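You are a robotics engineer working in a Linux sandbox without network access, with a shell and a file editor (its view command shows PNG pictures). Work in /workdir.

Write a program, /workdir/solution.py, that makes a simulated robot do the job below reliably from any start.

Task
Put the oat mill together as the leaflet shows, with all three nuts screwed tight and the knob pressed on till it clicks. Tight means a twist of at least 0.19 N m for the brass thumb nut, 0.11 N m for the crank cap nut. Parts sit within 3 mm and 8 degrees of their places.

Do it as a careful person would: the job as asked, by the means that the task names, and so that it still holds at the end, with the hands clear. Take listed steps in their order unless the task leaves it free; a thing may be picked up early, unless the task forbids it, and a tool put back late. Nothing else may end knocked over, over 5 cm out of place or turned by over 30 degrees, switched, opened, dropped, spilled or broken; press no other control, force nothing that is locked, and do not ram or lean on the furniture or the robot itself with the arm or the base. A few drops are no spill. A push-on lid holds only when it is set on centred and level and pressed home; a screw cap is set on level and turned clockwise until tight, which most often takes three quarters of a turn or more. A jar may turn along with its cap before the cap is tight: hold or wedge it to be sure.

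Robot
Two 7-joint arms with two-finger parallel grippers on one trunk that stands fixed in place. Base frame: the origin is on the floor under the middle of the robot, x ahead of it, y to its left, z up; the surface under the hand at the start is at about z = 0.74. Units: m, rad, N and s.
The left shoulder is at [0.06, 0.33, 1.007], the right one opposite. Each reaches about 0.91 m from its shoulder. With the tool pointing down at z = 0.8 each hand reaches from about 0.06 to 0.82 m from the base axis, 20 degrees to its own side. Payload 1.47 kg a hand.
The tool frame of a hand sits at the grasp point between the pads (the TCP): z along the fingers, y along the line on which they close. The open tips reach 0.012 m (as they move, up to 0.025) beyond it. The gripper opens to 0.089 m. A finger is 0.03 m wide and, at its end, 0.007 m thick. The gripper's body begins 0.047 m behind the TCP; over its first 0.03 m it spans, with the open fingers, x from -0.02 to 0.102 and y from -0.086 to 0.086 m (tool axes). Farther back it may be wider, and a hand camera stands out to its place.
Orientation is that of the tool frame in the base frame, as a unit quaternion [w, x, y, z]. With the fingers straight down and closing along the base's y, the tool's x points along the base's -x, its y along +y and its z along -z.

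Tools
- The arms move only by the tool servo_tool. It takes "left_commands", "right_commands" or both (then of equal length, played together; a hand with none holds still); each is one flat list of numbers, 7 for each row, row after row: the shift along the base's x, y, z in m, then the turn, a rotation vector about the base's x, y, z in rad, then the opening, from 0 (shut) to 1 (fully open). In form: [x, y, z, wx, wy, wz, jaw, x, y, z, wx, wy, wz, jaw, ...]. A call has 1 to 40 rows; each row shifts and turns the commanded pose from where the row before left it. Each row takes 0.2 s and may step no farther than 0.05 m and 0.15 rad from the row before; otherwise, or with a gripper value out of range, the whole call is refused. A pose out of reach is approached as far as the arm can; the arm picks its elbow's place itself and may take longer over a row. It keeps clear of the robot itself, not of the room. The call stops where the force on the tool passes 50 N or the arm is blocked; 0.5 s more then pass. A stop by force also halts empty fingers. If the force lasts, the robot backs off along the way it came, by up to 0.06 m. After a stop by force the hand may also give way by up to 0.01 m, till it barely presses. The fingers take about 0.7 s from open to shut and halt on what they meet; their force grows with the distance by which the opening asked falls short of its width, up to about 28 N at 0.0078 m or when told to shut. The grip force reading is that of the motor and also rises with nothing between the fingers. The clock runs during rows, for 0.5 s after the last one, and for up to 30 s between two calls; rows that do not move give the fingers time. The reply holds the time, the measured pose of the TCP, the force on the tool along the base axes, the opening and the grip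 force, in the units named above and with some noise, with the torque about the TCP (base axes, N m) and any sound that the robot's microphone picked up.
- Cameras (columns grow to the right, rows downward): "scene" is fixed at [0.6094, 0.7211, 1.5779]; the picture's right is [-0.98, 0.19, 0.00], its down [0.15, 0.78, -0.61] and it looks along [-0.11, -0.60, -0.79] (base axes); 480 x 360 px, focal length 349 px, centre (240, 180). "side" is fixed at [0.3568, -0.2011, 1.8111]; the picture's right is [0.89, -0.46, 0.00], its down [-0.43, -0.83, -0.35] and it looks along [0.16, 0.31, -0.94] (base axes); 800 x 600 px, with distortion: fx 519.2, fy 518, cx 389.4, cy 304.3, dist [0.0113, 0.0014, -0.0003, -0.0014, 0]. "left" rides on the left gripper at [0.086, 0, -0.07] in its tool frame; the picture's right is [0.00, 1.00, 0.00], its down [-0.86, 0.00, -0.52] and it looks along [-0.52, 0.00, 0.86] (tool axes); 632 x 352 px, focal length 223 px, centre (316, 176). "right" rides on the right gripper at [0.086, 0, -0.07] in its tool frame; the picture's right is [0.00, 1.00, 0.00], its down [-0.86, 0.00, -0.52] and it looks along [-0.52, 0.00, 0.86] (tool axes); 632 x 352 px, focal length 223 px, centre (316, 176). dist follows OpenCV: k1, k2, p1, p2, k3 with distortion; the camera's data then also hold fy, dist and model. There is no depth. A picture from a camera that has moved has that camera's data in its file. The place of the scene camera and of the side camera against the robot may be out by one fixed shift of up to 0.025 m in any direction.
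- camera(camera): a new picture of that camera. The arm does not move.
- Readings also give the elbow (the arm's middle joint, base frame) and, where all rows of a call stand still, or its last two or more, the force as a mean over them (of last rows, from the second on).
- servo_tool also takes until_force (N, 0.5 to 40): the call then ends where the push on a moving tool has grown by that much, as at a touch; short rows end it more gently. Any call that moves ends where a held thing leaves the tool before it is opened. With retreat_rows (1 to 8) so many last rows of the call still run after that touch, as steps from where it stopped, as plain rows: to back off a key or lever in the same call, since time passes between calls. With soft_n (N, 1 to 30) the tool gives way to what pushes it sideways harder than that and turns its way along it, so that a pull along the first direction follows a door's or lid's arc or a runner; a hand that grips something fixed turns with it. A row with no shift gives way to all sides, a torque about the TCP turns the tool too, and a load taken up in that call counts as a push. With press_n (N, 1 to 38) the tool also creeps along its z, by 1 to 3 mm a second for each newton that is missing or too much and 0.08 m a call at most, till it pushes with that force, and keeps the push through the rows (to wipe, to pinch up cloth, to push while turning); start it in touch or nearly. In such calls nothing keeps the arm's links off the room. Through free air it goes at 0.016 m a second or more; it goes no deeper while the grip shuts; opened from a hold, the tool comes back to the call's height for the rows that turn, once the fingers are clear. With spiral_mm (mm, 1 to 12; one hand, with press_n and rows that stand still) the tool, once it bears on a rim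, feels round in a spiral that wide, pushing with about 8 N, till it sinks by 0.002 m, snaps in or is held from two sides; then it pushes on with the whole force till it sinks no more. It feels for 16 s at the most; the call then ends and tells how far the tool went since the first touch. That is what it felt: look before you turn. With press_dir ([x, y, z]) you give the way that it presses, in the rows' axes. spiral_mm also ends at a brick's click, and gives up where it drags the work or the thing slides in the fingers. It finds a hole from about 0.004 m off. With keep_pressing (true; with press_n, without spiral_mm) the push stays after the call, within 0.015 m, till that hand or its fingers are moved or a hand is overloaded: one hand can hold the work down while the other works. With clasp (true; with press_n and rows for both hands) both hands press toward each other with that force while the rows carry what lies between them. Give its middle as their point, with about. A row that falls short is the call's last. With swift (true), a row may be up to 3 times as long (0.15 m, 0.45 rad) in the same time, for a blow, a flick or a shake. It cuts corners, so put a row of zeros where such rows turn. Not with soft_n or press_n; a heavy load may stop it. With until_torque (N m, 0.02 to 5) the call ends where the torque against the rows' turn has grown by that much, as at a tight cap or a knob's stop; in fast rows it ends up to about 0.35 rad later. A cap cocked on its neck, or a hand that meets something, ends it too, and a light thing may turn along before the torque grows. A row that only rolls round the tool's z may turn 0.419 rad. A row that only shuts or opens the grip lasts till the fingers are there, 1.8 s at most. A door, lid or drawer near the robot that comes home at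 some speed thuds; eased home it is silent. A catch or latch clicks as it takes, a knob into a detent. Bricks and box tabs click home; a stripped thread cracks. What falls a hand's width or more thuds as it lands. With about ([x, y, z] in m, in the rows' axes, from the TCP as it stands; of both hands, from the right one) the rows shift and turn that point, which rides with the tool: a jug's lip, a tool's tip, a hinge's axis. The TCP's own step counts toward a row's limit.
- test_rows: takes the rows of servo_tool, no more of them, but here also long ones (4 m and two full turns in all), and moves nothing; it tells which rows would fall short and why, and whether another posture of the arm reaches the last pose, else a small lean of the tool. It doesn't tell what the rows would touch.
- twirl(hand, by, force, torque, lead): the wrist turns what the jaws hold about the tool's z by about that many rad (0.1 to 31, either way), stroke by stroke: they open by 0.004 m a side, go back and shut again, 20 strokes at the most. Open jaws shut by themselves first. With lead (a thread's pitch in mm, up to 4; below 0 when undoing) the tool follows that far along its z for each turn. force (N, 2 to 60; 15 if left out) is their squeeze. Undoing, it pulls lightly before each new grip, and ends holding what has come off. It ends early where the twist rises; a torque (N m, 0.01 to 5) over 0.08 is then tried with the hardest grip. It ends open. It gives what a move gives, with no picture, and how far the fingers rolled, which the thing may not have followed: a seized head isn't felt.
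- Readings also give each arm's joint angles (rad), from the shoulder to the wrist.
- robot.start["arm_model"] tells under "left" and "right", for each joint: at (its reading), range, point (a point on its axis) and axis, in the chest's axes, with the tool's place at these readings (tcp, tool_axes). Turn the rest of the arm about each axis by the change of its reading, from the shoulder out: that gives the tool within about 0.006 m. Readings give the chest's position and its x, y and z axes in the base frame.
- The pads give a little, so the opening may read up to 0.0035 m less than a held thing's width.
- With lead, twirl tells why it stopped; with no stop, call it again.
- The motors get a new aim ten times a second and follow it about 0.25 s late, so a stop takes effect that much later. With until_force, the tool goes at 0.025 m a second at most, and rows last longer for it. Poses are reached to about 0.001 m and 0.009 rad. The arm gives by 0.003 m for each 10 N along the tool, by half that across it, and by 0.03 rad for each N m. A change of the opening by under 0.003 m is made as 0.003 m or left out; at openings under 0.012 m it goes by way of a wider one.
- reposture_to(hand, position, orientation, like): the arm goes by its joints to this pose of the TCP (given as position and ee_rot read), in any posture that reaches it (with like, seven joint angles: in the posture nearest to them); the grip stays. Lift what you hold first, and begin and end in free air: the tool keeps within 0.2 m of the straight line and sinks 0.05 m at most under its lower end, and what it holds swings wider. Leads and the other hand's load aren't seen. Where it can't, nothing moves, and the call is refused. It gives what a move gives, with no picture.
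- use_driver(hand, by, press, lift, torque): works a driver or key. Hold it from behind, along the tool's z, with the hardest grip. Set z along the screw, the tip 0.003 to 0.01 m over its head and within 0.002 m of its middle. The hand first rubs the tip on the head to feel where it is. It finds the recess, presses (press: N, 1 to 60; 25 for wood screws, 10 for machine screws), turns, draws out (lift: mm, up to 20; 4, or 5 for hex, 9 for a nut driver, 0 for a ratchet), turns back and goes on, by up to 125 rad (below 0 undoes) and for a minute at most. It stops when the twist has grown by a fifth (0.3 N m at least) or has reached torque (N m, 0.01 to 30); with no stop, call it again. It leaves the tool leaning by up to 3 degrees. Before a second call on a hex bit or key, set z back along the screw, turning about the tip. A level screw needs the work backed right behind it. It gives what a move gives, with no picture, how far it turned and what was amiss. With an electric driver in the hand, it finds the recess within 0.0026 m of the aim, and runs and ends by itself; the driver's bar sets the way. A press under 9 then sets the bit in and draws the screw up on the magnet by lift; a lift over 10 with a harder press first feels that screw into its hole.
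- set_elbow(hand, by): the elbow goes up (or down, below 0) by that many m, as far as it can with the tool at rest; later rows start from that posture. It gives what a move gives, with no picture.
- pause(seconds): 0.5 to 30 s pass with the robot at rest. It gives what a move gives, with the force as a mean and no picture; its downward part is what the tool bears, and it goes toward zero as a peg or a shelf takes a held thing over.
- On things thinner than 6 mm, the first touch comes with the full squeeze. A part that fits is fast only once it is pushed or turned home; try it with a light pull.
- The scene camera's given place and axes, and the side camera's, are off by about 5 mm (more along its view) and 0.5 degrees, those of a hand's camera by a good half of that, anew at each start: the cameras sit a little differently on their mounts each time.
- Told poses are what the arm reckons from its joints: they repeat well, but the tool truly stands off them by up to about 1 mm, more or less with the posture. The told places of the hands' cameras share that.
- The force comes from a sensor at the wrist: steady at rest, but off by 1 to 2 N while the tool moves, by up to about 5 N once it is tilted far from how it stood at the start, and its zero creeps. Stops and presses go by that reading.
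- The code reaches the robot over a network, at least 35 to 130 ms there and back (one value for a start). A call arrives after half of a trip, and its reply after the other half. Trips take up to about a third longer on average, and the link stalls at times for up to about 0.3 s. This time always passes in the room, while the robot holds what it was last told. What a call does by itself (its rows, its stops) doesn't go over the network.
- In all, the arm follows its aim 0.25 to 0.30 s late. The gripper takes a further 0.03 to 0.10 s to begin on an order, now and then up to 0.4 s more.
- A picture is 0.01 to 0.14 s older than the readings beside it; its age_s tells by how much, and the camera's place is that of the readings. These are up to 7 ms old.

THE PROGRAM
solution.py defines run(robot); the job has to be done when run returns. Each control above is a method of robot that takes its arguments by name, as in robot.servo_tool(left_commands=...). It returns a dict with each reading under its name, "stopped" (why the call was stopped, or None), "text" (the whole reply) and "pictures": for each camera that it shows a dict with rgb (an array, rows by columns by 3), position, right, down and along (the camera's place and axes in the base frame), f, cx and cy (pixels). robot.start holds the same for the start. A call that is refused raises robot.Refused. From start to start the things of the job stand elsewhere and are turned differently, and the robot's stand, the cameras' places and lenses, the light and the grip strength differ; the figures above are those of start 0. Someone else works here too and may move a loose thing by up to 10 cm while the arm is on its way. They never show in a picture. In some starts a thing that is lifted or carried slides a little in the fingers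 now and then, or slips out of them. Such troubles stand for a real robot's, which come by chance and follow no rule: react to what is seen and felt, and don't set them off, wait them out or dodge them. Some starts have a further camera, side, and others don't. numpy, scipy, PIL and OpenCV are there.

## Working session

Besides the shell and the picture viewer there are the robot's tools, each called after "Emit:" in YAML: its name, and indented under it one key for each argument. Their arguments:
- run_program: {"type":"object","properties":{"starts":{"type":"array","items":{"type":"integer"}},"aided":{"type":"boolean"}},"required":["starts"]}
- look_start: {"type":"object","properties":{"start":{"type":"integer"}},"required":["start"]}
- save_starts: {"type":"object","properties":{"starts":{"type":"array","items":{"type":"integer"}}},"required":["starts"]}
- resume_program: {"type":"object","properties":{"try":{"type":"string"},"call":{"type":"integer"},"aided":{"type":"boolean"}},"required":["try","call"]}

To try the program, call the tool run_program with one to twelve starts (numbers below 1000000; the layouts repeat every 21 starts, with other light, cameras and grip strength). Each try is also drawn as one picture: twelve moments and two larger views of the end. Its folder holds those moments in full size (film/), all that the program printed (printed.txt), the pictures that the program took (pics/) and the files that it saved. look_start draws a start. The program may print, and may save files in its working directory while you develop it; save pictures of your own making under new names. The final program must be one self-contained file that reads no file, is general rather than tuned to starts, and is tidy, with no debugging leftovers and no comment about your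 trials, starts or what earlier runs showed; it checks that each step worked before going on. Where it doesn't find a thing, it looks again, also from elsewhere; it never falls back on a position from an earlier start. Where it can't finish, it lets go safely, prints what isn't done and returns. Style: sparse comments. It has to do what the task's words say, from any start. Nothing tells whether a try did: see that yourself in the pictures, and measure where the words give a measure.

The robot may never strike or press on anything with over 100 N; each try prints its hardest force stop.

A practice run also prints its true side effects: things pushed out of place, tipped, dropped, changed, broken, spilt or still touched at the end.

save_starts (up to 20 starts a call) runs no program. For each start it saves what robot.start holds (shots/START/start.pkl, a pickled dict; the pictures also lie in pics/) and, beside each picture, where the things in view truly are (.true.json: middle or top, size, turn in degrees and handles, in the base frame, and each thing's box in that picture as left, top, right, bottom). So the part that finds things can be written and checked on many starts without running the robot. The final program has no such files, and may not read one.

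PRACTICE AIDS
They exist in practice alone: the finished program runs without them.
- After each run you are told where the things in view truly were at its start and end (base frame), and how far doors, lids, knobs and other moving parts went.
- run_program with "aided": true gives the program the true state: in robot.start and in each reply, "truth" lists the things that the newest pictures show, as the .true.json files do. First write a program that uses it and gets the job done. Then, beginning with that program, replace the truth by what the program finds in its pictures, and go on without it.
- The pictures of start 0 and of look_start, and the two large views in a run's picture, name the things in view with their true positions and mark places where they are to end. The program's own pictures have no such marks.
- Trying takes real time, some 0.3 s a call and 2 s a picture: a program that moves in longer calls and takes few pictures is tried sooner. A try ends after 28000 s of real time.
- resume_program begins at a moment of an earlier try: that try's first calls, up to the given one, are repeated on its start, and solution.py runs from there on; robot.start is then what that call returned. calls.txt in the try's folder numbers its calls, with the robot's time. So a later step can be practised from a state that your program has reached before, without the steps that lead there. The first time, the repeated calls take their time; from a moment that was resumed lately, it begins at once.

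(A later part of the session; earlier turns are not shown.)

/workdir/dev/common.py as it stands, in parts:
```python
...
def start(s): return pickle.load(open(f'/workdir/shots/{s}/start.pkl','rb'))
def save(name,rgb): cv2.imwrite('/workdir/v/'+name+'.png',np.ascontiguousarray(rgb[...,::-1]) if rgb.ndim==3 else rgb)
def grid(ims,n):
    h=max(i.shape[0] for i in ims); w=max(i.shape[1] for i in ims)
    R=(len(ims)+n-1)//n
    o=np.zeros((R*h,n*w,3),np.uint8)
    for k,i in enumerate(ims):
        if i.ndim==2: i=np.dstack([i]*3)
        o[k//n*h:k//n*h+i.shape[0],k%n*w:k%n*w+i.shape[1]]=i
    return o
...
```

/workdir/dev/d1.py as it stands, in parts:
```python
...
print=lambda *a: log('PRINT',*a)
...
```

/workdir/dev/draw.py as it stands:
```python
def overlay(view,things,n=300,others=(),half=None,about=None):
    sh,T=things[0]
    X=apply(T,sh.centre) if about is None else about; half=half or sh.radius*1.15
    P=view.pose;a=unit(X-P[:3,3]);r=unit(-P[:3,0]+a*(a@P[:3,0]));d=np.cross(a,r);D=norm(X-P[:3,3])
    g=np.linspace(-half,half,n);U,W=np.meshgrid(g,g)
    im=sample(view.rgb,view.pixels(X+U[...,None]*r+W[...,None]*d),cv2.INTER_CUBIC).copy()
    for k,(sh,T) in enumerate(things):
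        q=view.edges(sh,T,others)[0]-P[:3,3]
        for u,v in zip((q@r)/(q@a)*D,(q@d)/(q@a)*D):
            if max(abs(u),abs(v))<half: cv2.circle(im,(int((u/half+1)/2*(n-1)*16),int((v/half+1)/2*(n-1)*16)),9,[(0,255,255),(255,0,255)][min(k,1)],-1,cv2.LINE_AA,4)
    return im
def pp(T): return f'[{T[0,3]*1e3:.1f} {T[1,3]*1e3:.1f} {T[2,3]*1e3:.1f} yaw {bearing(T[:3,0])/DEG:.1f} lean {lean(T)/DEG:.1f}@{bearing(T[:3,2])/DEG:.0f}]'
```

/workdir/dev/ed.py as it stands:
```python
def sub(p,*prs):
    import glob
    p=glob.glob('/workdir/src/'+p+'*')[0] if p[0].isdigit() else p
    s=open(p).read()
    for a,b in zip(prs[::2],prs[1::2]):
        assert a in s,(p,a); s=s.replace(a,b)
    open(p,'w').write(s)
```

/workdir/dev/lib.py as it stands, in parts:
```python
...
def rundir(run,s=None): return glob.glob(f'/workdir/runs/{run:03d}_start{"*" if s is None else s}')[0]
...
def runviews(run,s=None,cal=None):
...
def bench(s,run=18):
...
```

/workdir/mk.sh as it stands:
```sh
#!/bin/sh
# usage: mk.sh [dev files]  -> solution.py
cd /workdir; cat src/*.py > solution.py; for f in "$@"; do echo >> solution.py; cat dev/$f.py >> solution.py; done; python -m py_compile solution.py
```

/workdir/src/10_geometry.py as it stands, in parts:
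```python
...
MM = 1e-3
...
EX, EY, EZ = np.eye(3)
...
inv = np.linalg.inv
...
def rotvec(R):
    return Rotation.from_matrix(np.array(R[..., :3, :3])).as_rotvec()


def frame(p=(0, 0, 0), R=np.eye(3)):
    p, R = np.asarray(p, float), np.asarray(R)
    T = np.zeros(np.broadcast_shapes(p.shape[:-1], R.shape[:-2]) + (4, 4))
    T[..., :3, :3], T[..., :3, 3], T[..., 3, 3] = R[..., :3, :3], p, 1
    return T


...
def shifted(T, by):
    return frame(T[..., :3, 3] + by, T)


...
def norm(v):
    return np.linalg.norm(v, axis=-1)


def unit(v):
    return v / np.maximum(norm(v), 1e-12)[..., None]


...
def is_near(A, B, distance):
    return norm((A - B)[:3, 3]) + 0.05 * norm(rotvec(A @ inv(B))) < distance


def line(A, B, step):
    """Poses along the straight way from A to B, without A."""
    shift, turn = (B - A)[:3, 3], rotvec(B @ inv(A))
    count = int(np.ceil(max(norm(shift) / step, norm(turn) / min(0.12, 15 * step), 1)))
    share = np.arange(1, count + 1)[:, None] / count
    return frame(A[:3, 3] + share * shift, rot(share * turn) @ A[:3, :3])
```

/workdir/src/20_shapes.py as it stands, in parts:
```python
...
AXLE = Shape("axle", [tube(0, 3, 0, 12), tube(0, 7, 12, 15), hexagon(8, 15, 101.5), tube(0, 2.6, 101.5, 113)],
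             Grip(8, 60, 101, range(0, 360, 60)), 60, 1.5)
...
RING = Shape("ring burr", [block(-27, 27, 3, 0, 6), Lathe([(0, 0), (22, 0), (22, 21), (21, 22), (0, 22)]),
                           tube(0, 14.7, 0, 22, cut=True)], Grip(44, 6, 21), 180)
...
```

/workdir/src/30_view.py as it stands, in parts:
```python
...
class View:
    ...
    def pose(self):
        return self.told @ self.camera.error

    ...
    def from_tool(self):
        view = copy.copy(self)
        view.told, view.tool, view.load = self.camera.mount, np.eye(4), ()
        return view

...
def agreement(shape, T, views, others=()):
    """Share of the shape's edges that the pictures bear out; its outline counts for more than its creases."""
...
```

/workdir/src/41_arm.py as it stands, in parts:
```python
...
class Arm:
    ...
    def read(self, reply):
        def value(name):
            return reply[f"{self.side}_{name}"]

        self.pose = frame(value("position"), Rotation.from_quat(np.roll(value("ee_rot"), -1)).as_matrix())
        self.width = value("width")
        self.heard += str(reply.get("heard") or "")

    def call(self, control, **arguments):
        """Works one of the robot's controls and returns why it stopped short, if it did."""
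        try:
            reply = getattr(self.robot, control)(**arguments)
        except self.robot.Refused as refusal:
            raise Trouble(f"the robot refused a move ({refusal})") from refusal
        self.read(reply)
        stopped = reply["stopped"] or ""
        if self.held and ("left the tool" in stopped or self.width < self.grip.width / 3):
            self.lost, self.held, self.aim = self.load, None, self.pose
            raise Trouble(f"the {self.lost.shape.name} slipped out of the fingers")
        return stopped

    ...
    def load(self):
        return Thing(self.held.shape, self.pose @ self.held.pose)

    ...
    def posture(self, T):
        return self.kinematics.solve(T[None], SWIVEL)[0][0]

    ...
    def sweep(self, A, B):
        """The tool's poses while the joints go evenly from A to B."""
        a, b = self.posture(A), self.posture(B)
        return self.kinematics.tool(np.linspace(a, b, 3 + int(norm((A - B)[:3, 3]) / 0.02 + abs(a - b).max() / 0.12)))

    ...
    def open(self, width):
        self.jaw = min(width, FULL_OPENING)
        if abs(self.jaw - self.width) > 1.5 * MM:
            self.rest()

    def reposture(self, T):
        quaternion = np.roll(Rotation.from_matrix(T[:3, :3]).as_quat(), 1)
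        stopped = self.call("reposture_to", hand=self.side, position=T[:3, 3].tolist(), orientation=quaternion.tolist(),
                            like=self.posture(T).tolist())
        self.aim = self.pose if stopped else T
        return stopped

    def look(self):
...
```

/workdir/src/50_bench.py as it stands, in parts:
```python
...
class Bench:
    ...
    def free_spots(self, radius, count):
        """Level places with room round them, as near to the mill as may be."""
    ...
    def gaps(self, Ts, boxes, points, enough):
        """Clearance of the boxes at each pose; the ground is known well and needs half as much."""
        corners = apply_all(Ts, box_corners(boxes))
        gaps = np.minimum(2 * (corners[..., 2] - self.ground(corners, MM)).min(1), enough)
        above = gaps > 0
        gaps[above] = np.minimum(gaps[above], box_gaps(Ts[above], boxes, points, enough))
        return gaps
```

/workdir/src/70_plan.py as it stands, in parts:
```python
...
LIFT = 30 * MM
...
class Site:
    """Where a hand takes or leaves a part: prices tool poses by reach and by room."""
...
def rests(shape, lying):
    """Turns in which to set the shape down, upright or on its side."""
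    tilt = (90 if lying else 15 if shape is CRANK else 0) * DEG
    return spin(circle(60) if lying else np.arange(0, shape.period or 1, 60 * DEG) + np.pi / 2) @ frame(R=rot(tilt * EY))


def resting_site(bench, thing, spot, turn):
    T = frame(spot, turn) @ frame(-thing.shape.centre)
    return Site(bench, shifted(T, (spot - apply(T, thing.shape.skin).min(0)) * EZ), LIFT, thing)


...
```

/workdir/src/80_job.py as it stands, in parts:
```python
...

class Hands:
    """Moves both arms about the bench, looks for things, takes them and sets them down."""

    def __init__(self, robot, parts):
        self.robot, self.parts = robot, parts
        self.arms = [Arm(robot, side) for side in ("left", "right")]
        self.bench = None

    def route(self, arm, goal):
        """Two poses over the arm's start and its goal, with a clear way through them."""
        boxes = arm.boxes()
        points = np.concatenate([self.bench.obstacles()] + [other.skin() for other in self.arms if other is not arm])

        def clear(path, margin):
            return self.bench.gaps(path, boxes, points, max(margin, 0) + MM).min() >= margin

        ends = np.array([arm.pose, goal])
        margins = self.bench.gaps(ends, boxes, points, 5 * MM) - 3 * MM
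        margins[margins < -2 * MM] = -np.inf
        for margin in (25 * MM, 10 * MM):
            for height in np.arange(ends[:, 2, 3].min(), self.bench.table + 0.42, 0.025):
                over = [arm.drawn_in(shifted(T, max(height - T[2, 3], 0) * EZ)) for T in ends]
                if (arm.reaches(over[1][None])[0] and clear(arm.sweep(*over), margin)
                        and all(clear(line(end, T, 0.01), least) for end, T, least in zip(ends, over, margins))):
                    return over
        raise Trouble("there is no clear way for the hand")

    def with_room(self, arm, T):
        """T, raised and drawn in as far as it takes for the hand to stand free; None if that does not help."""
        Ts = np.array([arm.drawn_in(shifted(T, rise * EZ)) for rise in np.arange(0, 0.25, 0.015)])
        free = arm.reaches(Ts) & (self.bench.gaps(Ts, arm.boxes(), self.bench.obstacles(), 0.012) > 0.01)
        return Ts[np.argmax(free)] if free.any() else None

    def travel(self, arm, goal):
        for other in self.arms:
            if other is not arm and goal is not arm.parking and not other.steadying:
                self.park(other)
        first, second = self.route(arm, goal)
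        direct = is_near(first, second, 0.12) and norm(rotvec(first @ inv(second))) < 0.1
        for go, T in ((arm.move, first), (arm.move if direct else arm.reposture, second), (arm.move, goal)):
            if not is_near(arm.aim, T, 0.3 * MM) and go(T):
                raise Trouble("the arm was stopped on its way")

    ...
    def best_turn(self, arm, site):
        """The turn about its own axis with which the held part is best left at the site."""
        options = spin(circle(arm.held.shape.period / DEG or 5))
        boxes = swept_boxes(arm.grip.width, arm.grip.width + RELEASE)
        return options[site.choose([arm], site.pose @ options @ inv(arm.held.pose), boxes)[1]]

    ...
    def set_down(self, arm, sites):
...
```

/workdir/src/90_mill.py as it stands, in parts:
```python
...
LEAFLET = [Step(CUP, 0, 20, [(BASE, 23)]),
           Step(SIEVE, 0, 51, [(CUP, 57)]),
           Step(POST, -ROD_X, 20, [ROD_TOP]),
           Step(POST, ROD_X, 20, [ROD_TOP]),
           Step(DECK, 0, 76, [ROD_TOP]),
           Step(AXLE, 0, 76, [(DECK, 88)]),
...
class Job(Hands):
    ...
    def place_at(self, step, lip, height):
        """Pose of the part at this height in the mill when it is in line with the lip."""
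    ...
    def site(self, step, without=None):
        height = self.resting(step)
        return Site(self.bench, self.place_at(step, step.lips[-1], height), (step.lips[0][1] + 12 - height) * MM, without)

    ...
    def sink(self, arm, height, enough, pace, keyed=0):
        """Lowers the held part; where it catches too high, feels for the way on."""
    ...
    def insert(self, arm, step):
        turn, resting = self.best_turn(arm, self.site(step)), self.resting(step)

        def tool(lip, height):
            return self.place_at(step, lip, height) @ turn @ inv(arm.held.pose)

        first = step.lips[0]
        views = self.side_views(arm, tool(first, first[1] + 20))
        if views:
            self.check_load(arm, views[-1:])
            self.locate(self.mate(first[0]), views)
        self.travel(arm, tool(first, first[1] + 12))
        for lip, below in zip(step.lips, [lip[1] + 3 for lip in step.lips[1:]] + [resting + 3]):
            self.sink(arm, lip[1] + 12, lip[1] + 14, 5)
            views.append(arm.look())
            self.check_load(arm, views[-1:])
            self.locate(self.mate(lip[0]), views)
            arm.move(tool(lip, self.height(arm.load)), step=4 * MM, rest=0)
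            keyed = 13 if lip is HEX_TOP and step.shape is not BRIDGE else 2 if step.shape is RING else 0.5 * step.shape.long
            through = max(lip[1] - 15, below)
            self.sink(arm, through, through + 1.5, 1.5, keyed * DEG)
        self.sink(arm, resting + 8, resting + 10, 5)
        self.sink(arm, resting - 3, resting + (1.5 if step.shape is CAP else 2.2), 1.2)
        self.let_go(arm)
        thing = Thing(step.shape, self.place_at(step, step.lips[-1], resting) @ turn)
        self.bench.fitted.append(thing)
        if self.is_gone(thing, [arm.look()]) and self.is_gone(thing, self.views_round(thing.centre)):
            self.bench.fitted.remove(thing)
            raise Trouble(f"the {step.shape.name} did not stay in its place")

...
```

```bash
cd /workdir; sed -n '/^STEP 7/,$p' runs/021_start23/log.txt | cut -c1-220 | head -40; sed -n '/^STEP 1 /,/^STEP 2/p' runs/021_start23/log.txt | cut -c1-200
```

```text
STEP 7 ring burr call 330
PLAN ring burr [452.0 144.7 749.0 yaw 157.1 lean 0.0@-117] cost 5.5 left pitch 60 w 44+16  cpu 138
  #331 546s l servo 3 [0. 0. 0.]  -> [ 359.8  370.  1087.4] F [0.1 0.1 0.1] w60.5  
  #332 547s r servo 5 [-0.1  0.6 75. ]  -> [631.2 -71.2 982.1] F [-0.9 -0.5  0.9] w26.9  
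  #333 550s r repos  -> [ 359.7 -290.  1087.3] F [-0.5  0.2  0.1] w26.9  
  #334 551s l servo 2 [-0.1  0.2  0.2]  -> [ 359.8  370.  1087.4] F [ 0.2  0.1 -0.1] w60.5  
  #335 554s l repos  -> [476.8 203.5 813. ] F [-1.  -0.5  0.5] w60.5  
  here ring burr pick [87] 1.07 0.8 
  fit52 pick ring burr v[87] [451.5 145.2 749.0 yaw 157.0 lean 0.0@41] moved [-0.6  0.5 -0. ] [-0.   0.  -0.1] ag 0.62
  #337 556s l servo 1 [ -7.3 -15.5 -10. ]  -> [470.1 188.8 803. ] F [-0.4 -0.6  0.5] w60.5  
  #338 558s l servo 12 [-13.5 -31.9 -20. ] {'until_force': 6} -> [456.5 156.3 782.9] F [-0.7 -0.5  0.6] w60.5  
  fit53 pick ring burr v[87, 88] [451.5 145.1 749.0 yaw 157.0 lean 0.0@55] moved [ 0.1 -0.   0. ] [-0.  0. -0.] ag 0.50
  #340 560s l servo 3 [0. 0. 0.]  -> [456.5 156.6 782.6] F [-0.8 -0.6  0.5] w43.9  
  #341 562s l servo 7 [ 0.  0. 30.]  -> [456.9 156.4 813. ] F [-0.8 -0.7 -0.8] w43.9  
  fit54 check_load ring burr v[89] [-24.2 -0.1 28.5 yaw 90.0 lean 119.9@-0] moved [ 0.4 -0.1 -0. ] [-0.  0.  0.] ag 0.45
  SLID ring burr 2
  #343 566s l servo 11 [  0.7  -0.1 225.3]  -> [ 457.1  156.5 1038.3] F [-0.7 -0.5 -0.9] w43.9  
PRINT Trying again: the robot refused a move (it found no way there; nothing moved).
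STEP 7 ring burr call 344
Traceback (most recent call last):
  File "solution.py", line 1914, in run
    try: _run(Spy(robot))
         ~~~~^^^^^^^^^^^^
  File "solution.py", line 1818, in run
    persist(functools.partial(job.fit, step), 6)
    ~~~~~~~^^^^^^^^^^^^^^^^^^^^^^^^^^^^^^^^^^^^^
  File "solution.py", line 1807, in persist
    return action()
  File "solution.py", line 1865, in w
    r=f(*a,**k)
  File "solution.py", line 1784, in fit
    self.recover(step)
    ~~~~~~~~~~~~^^^^^^
  File "solution.py", line 1778, in recover
    self.put_aside(arm)
    ~~~~~~~~~~~~~~^^^^^
  File "solution.py", line 1558, in put_aside
    upright, lying = (resting_sites(self.bench, arm.held, side) for side in (False, True))
    ^^^^^^^^^^^^^^
  File "solution.py", line 1558, in <genexpr>
STEP 1 flour sieve call 112
PLAN flour sieve [765.3 224.9 745.9 yaw -75.7 lean 13.1@-0] cost 6.1 left pitch 15 w 54+16  cpu 83
  #113 182s l servo 3 [0. 0. 0.]  -> [633.7 -59.6 833.3] F [-0.1  0.   0.2] w88.8  
  #114 184s l servo 6 [ -7.1   5.8 124.5]  -> [626.5 -53.7 958.3] F [-0.1 -0.5  0.2] w88.8  
  #115 186s l repos  -> [740.8 177.3 959.2] F [0.  0.  0.1] w88.8  
  #116 188s l servo 6 [  19.5   -4.4 -122.4]  -> [760.1 172.3 835.7] F [-0.2 -0.1  0.4] w88.8  
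  #118 189s l servo 2 [-0.4 -0.3 -0.2]  -> [759.9 172.4 835.6] F [0.  0.1 0. ] w88.8  
  #119 191s l servo 6 [ -7.5 100.    2.1]  -> [752.6 272.3 837.5] F [0.  0.2 0.1] w88.8  
  #121 192s l servo 3 [0. 0. 0.]  -> [752.6 272.2 837.6] F [-0.   0.1  0.2] w69.9  
  #122 194s l servo 2 [-0.  -0.1 -0.2]  -> [752.6 272.2 837.6] F [-0.1  0.1  0.2] w69.9  
  #123 195s l servo 3 [  3.9 -49.8  -0.7]  -> [755.8 222.2 836.6] F [0.  0.1 0.2] w69.9  
  here spacer post pick [33, 34] 1.16 0.6 
  here spacer post pick [33, 34, 35] 1.19 0.9 
  here flour sieve pick [33, 34, 35] 1.25 0.2 
  fit7 pick flour sieve v[33, 34, 35] [765.5 224.9 746.0 yaw -75.7 lean 12.8@0] moved [0.1 0.  0.1] [-0.1 -0.3  0. ] ag 0.55
  #125 196s l servo 1 [  0.5   0.6 -20. ]  -> [756.8 223.1 815.9] F [-0.3 -0.3 -0.3] w69.9  
  #126 199s l servo 12 [  1.5   0.8 -40. ] {'until_force': 6} -> [758.3 224.4 777.3] F [ 0.1 -0.1  0.4] w69.9  
  fit8 pick flour sieve v[33, 34, 35, 36] [765.5 224.9 745.9 yaw -75.7 lean 12.7@0] moved [ 0.1 -0.  -0.1] [ 0.  -0.1 -0. ] ag 0.49
  #128 201s l servo 3 [0. 0. 0.]  -> [758.1 224.3 777.3] F [0.  0.  0.3] w53.6  
  #129 203s l servo 7 [ 0.  0. 30.]  -> [758.1 223.8 807.4] F [-0.1  0.1 -0.1] w53.6  
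  fit9 check_load flour sieve v[37] [-6.7 0.1 31.6 yaw -100.0 lean 165.2@-180] moved [-0.4  0.1 -0.1] [-0.   0.  -0.2] ag 0.41
  #131 206s l servo 10 [-30.1   4.5 200.4]  -> [ 727.8  228.1 1007.3] F [0.1 0.1 0.1] w53.6  
  #132 208s l repos  -> [ 617.7 -109.2 1008.6] F [0.4 0.3 0.1] w53.6  
  #133 210s l servo 3 [  0.    0.  -32.4]  -> [ 617.3 -110.1  975.6] F [0.4 0.2 0.1] w53.6  
  #135 211s l servo 2 [ 0.  -0.2 25. ]  -> [ 617.  -110.5 1000.7] F [0.4 0.1 0.1] w53.6  
  #136 213s l servo 6 [  0.7 100.2   0. ]  -> [ 618.   -10.  1000.2] F [ 0.9  0.  -0.1] w53.6  
  #137 214s l servo 3 [  0.   0. -25.]  -> [617.7 -10.7 975.4] F [0.1 0.2 0.1] w53.6  
  fit10 check_load flour sieve v[39] [-6.7 0.1 31.6 yaw -100.0 lean 165.2@-180] moved [-0.  0.  0.] [-0. -0. -0.] ag 0.44
  fit11 locate flour cup v[38, 39] [633.1 -61.0 769.2 yaw 109.9 lean 0.0@148] moved [ 1. -1.  0.] [-0. -0. -0.] ag 0.56
  #139 215s l servo 2 [-0.3 -0.8 22. ]  -> [617.2 -11.1 997.9] F [0.2 0.2 0. ] w53.6  
  #140 217s l servo 4 [  0.9 -50.3   0. ]  -> [618.5 -61.6 996.5] F [0.3 0.3 0. ] w53.6  
  #141 219s l servo 8 [   0.    0. -150.]  -> [618.7 -61.  846.8] F [0.3 0.2 0.4] w53.6  
  sunk flour sieve 68.7 for 69
  fit12 check_load flour sieve v[40] [-6.8 0.1 31.7 yaw -100.0 lean 165.2@-180] moved [-0.1 -0.   0. ] [ 0. -0.  0.] ag 0.45
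  fit13 locate flour cup v[38, 39, 40] [633.3 -61.0 769.2 yaw 109.9 lean 0.0@143] moved [ 0.2 -0.1  0. ] [-0. -0. -0.] ag 0.48
  #143 220s l servo 1 [ 0.1 -0.1 -0.3]  -> [618.8 -61.3 847.8] F [0.4 0.3 0.2] w53.6  
  #144 223s l servo 13 [  0.    0.  -15.8] {'until_force': 4} -> [618.6 -61.8 831.7] F [0.2 0.1 0.1] w53.6  
  sunk flour sieve 53.7 for 54.0
  sunk flour sieve 53.7 for 59.0
  #145 225s l servo 7 [ 0.   0.  -5.7] {'until_force': 4} -> [618.5 -62.1 829.9] F [0.3 0.2 0.5] w53.6 {'stopped': "stopped in row 6 (left hand): touch; the commanded pose now lies on the row's line, 
  sunk flour sieve 51.9 for 48.0
  #146 226s l servo 3 [0. 0. 0.]  -> [618.5 -62.1 829.9] F [0.2 0.2 0.3] w62.8  
  #147 228s l servo 5 [ 0.  0. 30.]  -> [619.  -62.1 860.5] F [0.4 0.5 0.2] w62.8  
  here flour sieve insert [41] 1.43 1.2 
STEP 2 spacer post call 148
```

```bash
cd /workdir/dev; cat >> lib.py <<'EOF'
def loadstate(run,s,call):
    A={sh.name:sh for sh in globals().values() if isinstance(sh,Shape)};A.update(Thing=Thing,Bench=Bench,Camera=Camera)
    class Un(pickle.Unpickler):
        def persistent_load(s,n): return A[n]
    class Rob: pass
    b,done,arms,model=Un(open(f'{rundir(run,s)}/state{call}.pkl','rb')).load()
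    r=Rob();r.start=start(s%21);J=Job(r);J.bench,J.done=b,done
    for a,x in zip(J.arms,arms):
        a.camera,a.aim,a.jaw,a.held,a.lost=x;a.pose=a.aim;a.width=a.jaw
        if a.held: a.grip=a.held.shape.grip;a.width=a.grip.width
    return J
def stateviews(run,s,J):
    V,C=runviews(run,s)
    for a in J.arms: C[a.side].error=a.camera.error;C[a.side].table_shade=a.camera.table_shade
    return V
EOF
cat > q.py <<'EOF'
from lib import *
J=loadstate(21,23,344);a=J.arms[0];st=LEAFLET[7]
turn=J.best_turn(a,J.site(st));T=J.place_at(st,st.lips[0],209)@turn@inv(a.held.pose)@frame(-.05*EY);T=J.with_room(a,T)
A,B=J.route(a,T);print(A,B,a.posture(A),a.posture(B));print(a.sweep(A,B)[::3,:3,3])
V=stateviews(21,23,J);v=V[89].from_tool();h=a.held
down=unit(-a.pose[2,:3]*[1,0,1])
print([round(agreement(RING,shifted(h.pose,k*MM*down),[v]),2) for k in np.arange(-4,3,.5)])
save('a',grid([overlay(v,[(RING,shifted(h.pose,k*MM*down))],500) for k in(-2,0)],2))
EOF
python q.py
```

```text
[[-0.1953 -0.9198 -0.3404  0.4569]
 [-0.4582  0.3924 -0.7975  0.1564]
 [ 0.8671  0.0002 -0.4981  1.038 ]
 [ 0.      0.      0.      1.    ]] [[ 0.4988  0.0003  0.8667  0.6205]
 [ 0.0001 -1.      0.0003 -0.0109]
 [ 0.8667 -0.     -0.4988  1.0184]
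 [ 0.      0.      0.      1.    ]] [-1.2147  0.2395  1.2537  1.9931  0.7409  1.5295 -2.1101] [-0.0914  0.3191  0.8432  1.9223 -1.6496  0.7457  1.84  ]
[[0.4569 0.1564 1.038 ]
 [0.4533 0.1643 1.007 ]
 [0.4543 0.1751 0.9807]
 [0.4601 0.1871 0.9594]
 [0.4707 0.1987 0.9434]
 [0.4856 0.2081 0.9328]
 [0.5042 0.2139 0.9275]
 [0.5253 0.2147 0.9271]
 [0.5477 0.2096 0.9311]
 [0.57   0.198  0.9388]
 [0.5906 0.1796 0.9494]
 [0.6081 0.1545 0.9621]
 [0.6212 0.1233 0.9759]
 [0.6287 0.087  0.9898]
 [0.6298 0.0466 1.0031]
 [0.6239 0.0037 1.0149]]
[np.float64(0.24), np.float64(0.25), np.float64(0.26), np.float64(0.28), np.float64(0.31), np.float64(0.34), np.float64(0.38), np.float64(0.42), np.float64(0.45), np.float64(0.46), np.float64(0.46), np.float64(0.44), np.float64(0.4), np.float64(0.36)]
```

View /workdir/v/a.png

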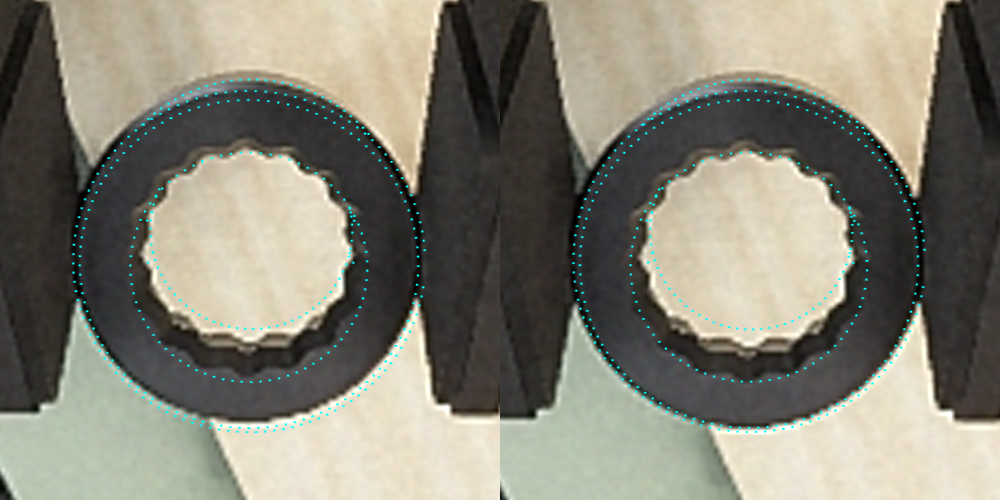

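```bash
cd /workdir/dev; cat > q.py <<'EOF'
from ed import sub
sub('41','''        self.width = value("width")
''','''        self.width, self.joints = value("width"), np.array(value("joint angles"))
''','''        quaternion = np.roll(Rotation.from_matrix(T[:3, :3]).as_quat(), 1)
        stopped = self.call("reposture_to", hand=self.side, position=T[:3, 3].tolist(), orientation=quaternion.tolist(),
                            like=self.posture(T).tolist())
        self.aim = self.pose if stopped else T
        return stopped
''','''        """Goes to T by the joints, in several legs where the way bends more than the robot allows."""
        start, end = self.joints, self.posture(T)
        way = self.kinematics.tool(np.linspace(start, end, 9))[:, :3, 3]
        bow, sag = norm(way - np.linspace(way[0], way[-1], 9)).max(), way[[0, -1], 2].min() - way[:, 2].min()
        legs = np.linspace(start, end, 2 + int(max(bow / 0.15, sag / 0.03) ** 0.5))[1:]
        stopped = ""
        for joints, pose in zip(legs, [*self.kinematics.tool(legs)[:-1], T]):
            quaternion = np.roll(Rotation.from_matrix(pose[:3, :3]).as_quat(), 1)
            stopped = stopped or self.call("reposture_to", hand=self.side, position=pose[:3, 3].tolist(),
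                                           orientation=quaternion.tolist(), like=joints.tolist())
        self.aim = self.pose if stopped else T
        return stopped
''','''        except self.robot.Refused as refusal:
''','''        except self.robot.Refused as refusal:
            self.aim = self.pose
''')
sub('80','''        upright, lying = (resting_sites(self.bench, arm.held, side) for side in (False, True))
        self.set_down(arm, itertools.chain(*((lying, upright) if arm.held.shape is AXLE else (upright, lying))))
''','''        bench, shape = self.bench, arm.held.shape
        holder = [Site(bench, bench.fixtures[0].pose, LIFT)] * (shape is AXLE)
        self.set_down(arm, itertools.chain(holder, (
            resting_site(bench, arm.held, spot, turn) for lying in (shape is AXLE, True)
            for spot in bench.free_spots(shape.radius, 5) for turn in rests(shape, lying))))
''','''        ends = np.array([arm.pose, goal])
        margins = self.bench.gaps(ends, boxes, points, 5 * MM) - 3 * MM
        margins[margins < -2 * MM] = -np.inf
''','''        ends = np.array([arm.aim, goal])
        if is_short(*ends) and clear(line(*ends, 0.01), 7 * MM):
            return ends
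        margins = self.bench.gaps(ends, boxes, points, 5 * MM) - 3 * MM
        margins[margins < -2 * MM] = -np.inf
''','''        direct = is_near(first, second, 0.12) and norm(rotvec(first @ inv(second))) < 0.1
        for go, T in ((arm.move, first), (arm.move if direct else arm.reposture, second), (arm.move, goal)):
''','''        for go, T in ((arm.move, first), (arm.move if is_short(first, second) else arm.reposture, second), (arm.move, goal)):
''','''class Hands:
''','''def is_short(A, B):
    return is_near(A, B, 0.12) and norm(rotvec(A @ inv(B))) < 0.1


class Hands:
''')
sub('90','self.sink(arm, resting - 3, resting +','self.sink(arm, resting - 6, resting +')
EOF
python q.py; cd ..; ./mk.sh draw hook d1
```

```text
(no output)
```

Emit:
run_program:
  starts: [23]

```text
start 23: the program ran to its end; ended at 1059 s after 572 calls; force stops 0; side effects: none; picture: runs/022_start23/film.png
truly, at the start (base frame, m): flour cup middle [0.573, 0.127, 0.767], turned 62.0 degrees; flour sieve middle [0.767, 0.225, 0.754], turned -21.0 degrees; spacer post middle [0.795, 0.333, 0.768], turned 123.0 degrees; spacer post middle [0.634, 0.115, 0.777], turned -147.0 degrees; spacer post middle [0.682, 0.2, 0.777], turned -90.0 degrees; spacer post middle [0.41, 0.063, 0.768], turned -121.0 degrees; burr deck middle [0.525, -0.06, 0.759], turned -90.0 degrees; mill axle middle [0.682, -0.225, 0.806], turned -90.0 degrees; cone burr middle [0.796, -0.36, 0.754], turned -140.0 degrees; ring burr middle [0.452, 0.145, 0.76], turned 157.0 degrees; mill hopper middle [0.617, 0.294, 0.77], turned 30.0 degrees; mill bridge middle [0.453, -0.06, 0.755], turned -90.0 degrees; mill crank middle [0.604, -0.426, 0.757], turned -162.0 degrees; brass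 thumb nut middle [0.457, -0.222, 0.757], turned 122.0 degrees; brass thumb nut middle [0.743, -0.074, 0.757], turned 77.0 degrees; crank cap nut middle [0.592, -0.365, 0.758], turned -90.0 degrees
truly, at the end (base frame, m): flour cup middle [0.632, -0.061, 0.787], turned 160.0 degrees; flour sieve middle [0.633, -0.06, 0.809], turned -11.0 degrees; spacer post middle [0.795, 0.333, 0.768], turned 123.0 degrees; spacer post middle [0.632, -0.126, 0.797], turned -42.0 degrees; spacer post middle [0.682, 0.2, 0.777], turned -90.0 degrees; spacer post middle [0.633, 0.006, 0.797], turned 45.0 degrees; burr deck middle [0.632, -0.06, 0.835], turned 90.0 degrees; mill axle middle [0.581, 0.137, 0.754], turned 24.0 degrees; cone burr middle [0.796, -0.36, 0.754], turned -140.0 degrees; ring burr middle [0.452, 0.145, 0.76], turned 157.0 degrees; mill hopper middle [0.617, 0.294, 0.77], turned 30.0 degrees; mill bridge middle [0.451, -0.06, 0.755], turned -88.0 degrees; mill crank middle [0.604, -0.426, 0.757], turned -162.0 degrees; brass thumb nut middle [0.457, -0.222, 0.757], turned 122.0 degrees; brass thumb nut middle [0.743, -0.074, 0.757], turned 77.0 degrees; crank cap nut middle [0.592, -0.365, 0.758], turned -90.0 degrees
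```

```bash
cd /workdir; grep -v '^  [#fh]' runs/022_start23/log.txt | cut -c1-200 | sed -n '/^STEP 4/,$p'; sed -n '/^STEP 4/,/PROBING/p' runs/022_start23/log.txt | cut -c1-170
```

```text
STEP 4 burr deck call 290
PLAN burr deck [525.1 -60.1 749.0 yaw 90.1 lean 0.0@-5] cost 4.4 right pitch 0 w 56+7  cpu 140
  sunk burr deck 180.0 for 180
  PROBING
  sunk burr deck 153.0 for 153
  sunk burr deck 83.9 for 84.0
  sunk burr deck 75.9 for 70.0
STEP 5 axle call 330
PLAN axle [682.1 -224.9 749.9 yaw -146.8 lean 0.1@126] cost 0.7 right pitch 0 w 8+16  cpu 141
  SLID axle 15
PRINT Trying again: the axle slipped out of the fingers.
STEP 5 axle call 346
FOUND 6 views; [('axle', 1, 0.65), ('axle', 1, 1.01)] [('axle', '[582.6 -84.8 745.5 yaw 63.0 lean 83.7@94]')]
PLAN axle [582.6 -84.8 745.5 yaw 63.0 lean 83.7@94] cost inf None None  cpu 167
FOUND 6 views; [('axle', 1, 0.99)] [('axle', '[462.6 16.4 755.4 yaw -149.6 lean 87.7@-68]')]
PRINT Trying again: the axle cannot be taken as it lies.
STEP 5 axle call 392
PLAN axle [462.6 16.4 755.4 yaw -149.6 lean 87.7@-68] cost 6.7 right pitch 50 w 8+7  cpu 184
FOUND 6 views; [('axle', 1, 0.85), ('axle', 1, 0.87), ('axle', 1, 0.66)] [('axle', '[566.0 -113.0 752.8 yaw 176.4 lean 87.2@89]')]
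PRINT Trying again: the fingers missed the axle.
STEP 5 axle call 421
PLAN axle [566.0 -113.0 752.8 yaw 176.4 lean 87.2@89] cost inf None None  cpu 209
FOUND 6 views; [('axle', 1, 0.88), ('axle', 1, 0.63)] [('axle', '[577.9 19.5 755.2 yaw -3.7 lean 87.2@-92]')]
PRINT Trying again: the axle cannot be taken as it lies.
STEP 5 axle call 445
PLAN axle [577.9 19.5 755.2 yaw -3.7 lean 87.2@-92] cost inf None None  cpu 233
FOUND 6 views; [('axle', 1, 0.57), ('axle', 1, 0.82)] []
PRINT Trying again: the axle cannot be taken as it lies.
STEP 5 axle call 467
FOUND 26 views; [('axle', 1, 0.83), ('axle', 1, 0.78), ('axle', 1, 0.78), ('axle', 1, 1.06)] [('axle', '[514.4 -82.4 753.0 yaw -153.6 lean 88.5@117]')]
PLAN axle [514.4 -82.4 753.0 yaw -153.6 lean 88.5@117] cost 22.5 right pitch 89 w 10+7 VIA [607.9 84.9 755.6 yaw -153.6 lean 88.5@117] cpu 310
FOUND 6 views; [('axle', 1, 0.64), ('axle', 1, 0.8), ('axle', 1, 0.89)] [('axle', '[475.4 -15.3 760.1 yaw 3.7 lean 91.5@-89]')]
PLAN axle [475.4 -15.3 760.1 yaw 3.7 lean 91.5@-89] cost inf None None  cpu 336
FOUND 6 views; [('axle', 1, 0.87), ('axle', 1, 0.84), ('axle', 1, 0.81)] [('axle', '[568.3 -137.0 759.3 yaw -1.5 lean 89.7@88]')]
PRINT Stopped: the axle cannot be taken as it lies. Not done: axle, cone burr, ring burr, hopper, spacer post, spacer post, bridge, thumb nut, thumb nut, crank, cap nut, knob.
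END cpu 341.521578187 calls 572
STEP 4 burr deck call 290
PLAN burr deck [525.1 -60.1 749.0 yaw 90.1 lean 0.0@-5] cost 4.4 right pitch 0 w 56+7  cpu 140
  #291 506s l servo 6 [  0.   0. 100.]  -> [ 619.7 -128.   956.8] F [0.9 0.3 0.6] w26.9  
  #292 508s l repos  -> [ 359.5  369.4 1087.3] F [0.2 0.1 0. ] w26.9  
  #293 511s r repos  -> [525.4 -87.2 931.5] F [-0.3  0.2  0.6] w63.7  
  #294 513s r servo 6 [   0.    0. -100.]  -> [524.9 -88.5 831.6] F [-0.2  0.1  0.6] w63.7  
  here bridge pick [82] 1.26 0.8 
  here burr deck pick [82] 1.23 0.9 
  fit40 pick burr deck v[82] [525.2 -59.3 749.0 yaw 90.0 lean 0.0@-81] moved [0.1 0.8 0. ] [ 0.   0.  -0.1] ag 0.60
  #296 514s r servo 1 [  0.1   0.8 -20. ]  -> [525.2 -87.9 811.8] F [-0.1  0.2  0.4] w63.7  
  #297 517s r servo 11 [ -0.   0. -40.] {'until_force': 6} -> [525.3 -87.2 771.5] F [-0.4  0.2  0.6] w63.7  
  fit41 pick burr deck v[82, 83] [525.1 -59.2 749.0 yaw 90.0 lean 0.1@-83] moved [-0.1  0.2  0. ] [ 0.1  0.  -0. ] ag 0.53
  #299 519s r servo 3 [0. 0. 0.]  -> [525.2 -87.1 771.7] F [-0.5  0.2  0.9] w55.9  
  #300 521s r servo 7 [ 0.  0. 30.]  -> [525.1 -87.2 801.7] F [-0.4  0.2 -0.7] w55.9  
  fit42 check_load burr deck v[84] [-27.7 0.1 22.8 yaw 179.9 lean 179.9@-3] moved [0.2 0.1 0.1] [-0.  -0.1 -0.1] ag 0.51
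  #302 523s r servo 9 [  0.   0. 175.]  -> [525.3 -87.5 977.3] F [-0.3  0.3 -0.6] w55.9  
  #303 528s r repos  -> [582.1 -33.3 976.7] F [-0.4  0.1 -0.6] w55.9  
  #304 529s r servo 2 [  0.    0.  -16.5]  -> [582.2 -33.1 960.7] F [-0.3  0.2 -0.4] w55.9  
  #306 531s r servo 5 [100.   -0.1  -0. ]  -> [682.5 -32.8 960.6] F [-0.3  0.2 -0.5] w55.9  
  fit43 check_load burr deck v[86] [-27.5 0.1 22.8 yaw 179.9 lean 179.9@-8] moved [ 0.2 -0.  -0. ] [-0. -0. -0.] ag 0.57
  fit44 locate base v[85, 86] [632.1 -60.5 749.1 yaw -89.8 lean 0.0@-66] moved [ 0.3  0.2 -0. ] [-0.   0.   0.2] ag 0.51
  #308 532s r servo 4 [-49.7   0.   -8. ]  -> [631.9 -32.8 951.9] F [-0.2  0.3 -0.7] w55.9  
  sunk burr deck 180.0 for 180
  fit45 check_load burr deck v[87] [-27.5 0.1 22.8 yaw 179.9 lean 180.0@-27] moved [ 0.  0. -0.] [-0.  0. -0.] ag 0.57
  fit46 locate base v[85, 86, 87] [632.2 -60.6 749.1 yaw -89.8 lean 0.0@-59] moved [ 0.  -0.1 -0. ] [-0. -0.  0.] ag 0.64
  #310 533s r servo 1 [ 0.  -0.1 -0. ]  -> [632.1 -32.7 951.9] F [-0.2  0.3 -0.7] w55.9  
  #311 538s r servo 21 [  0.   0. -27.] {'until_force': 4} -> [632.6 -32.7 928.5] F [-0.6  0.   0.9] w55.9 {'stopped': "stopped in row 20 (right hand): touch; the command
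  fit47 check_load burr deck v[88] [-27.4 0.1 22.8 yaw 179.8 lean 180.0@-40] moved [ 0.  0. -0.] [-0.  0. -0.] ag 0.55
  PROBING
```

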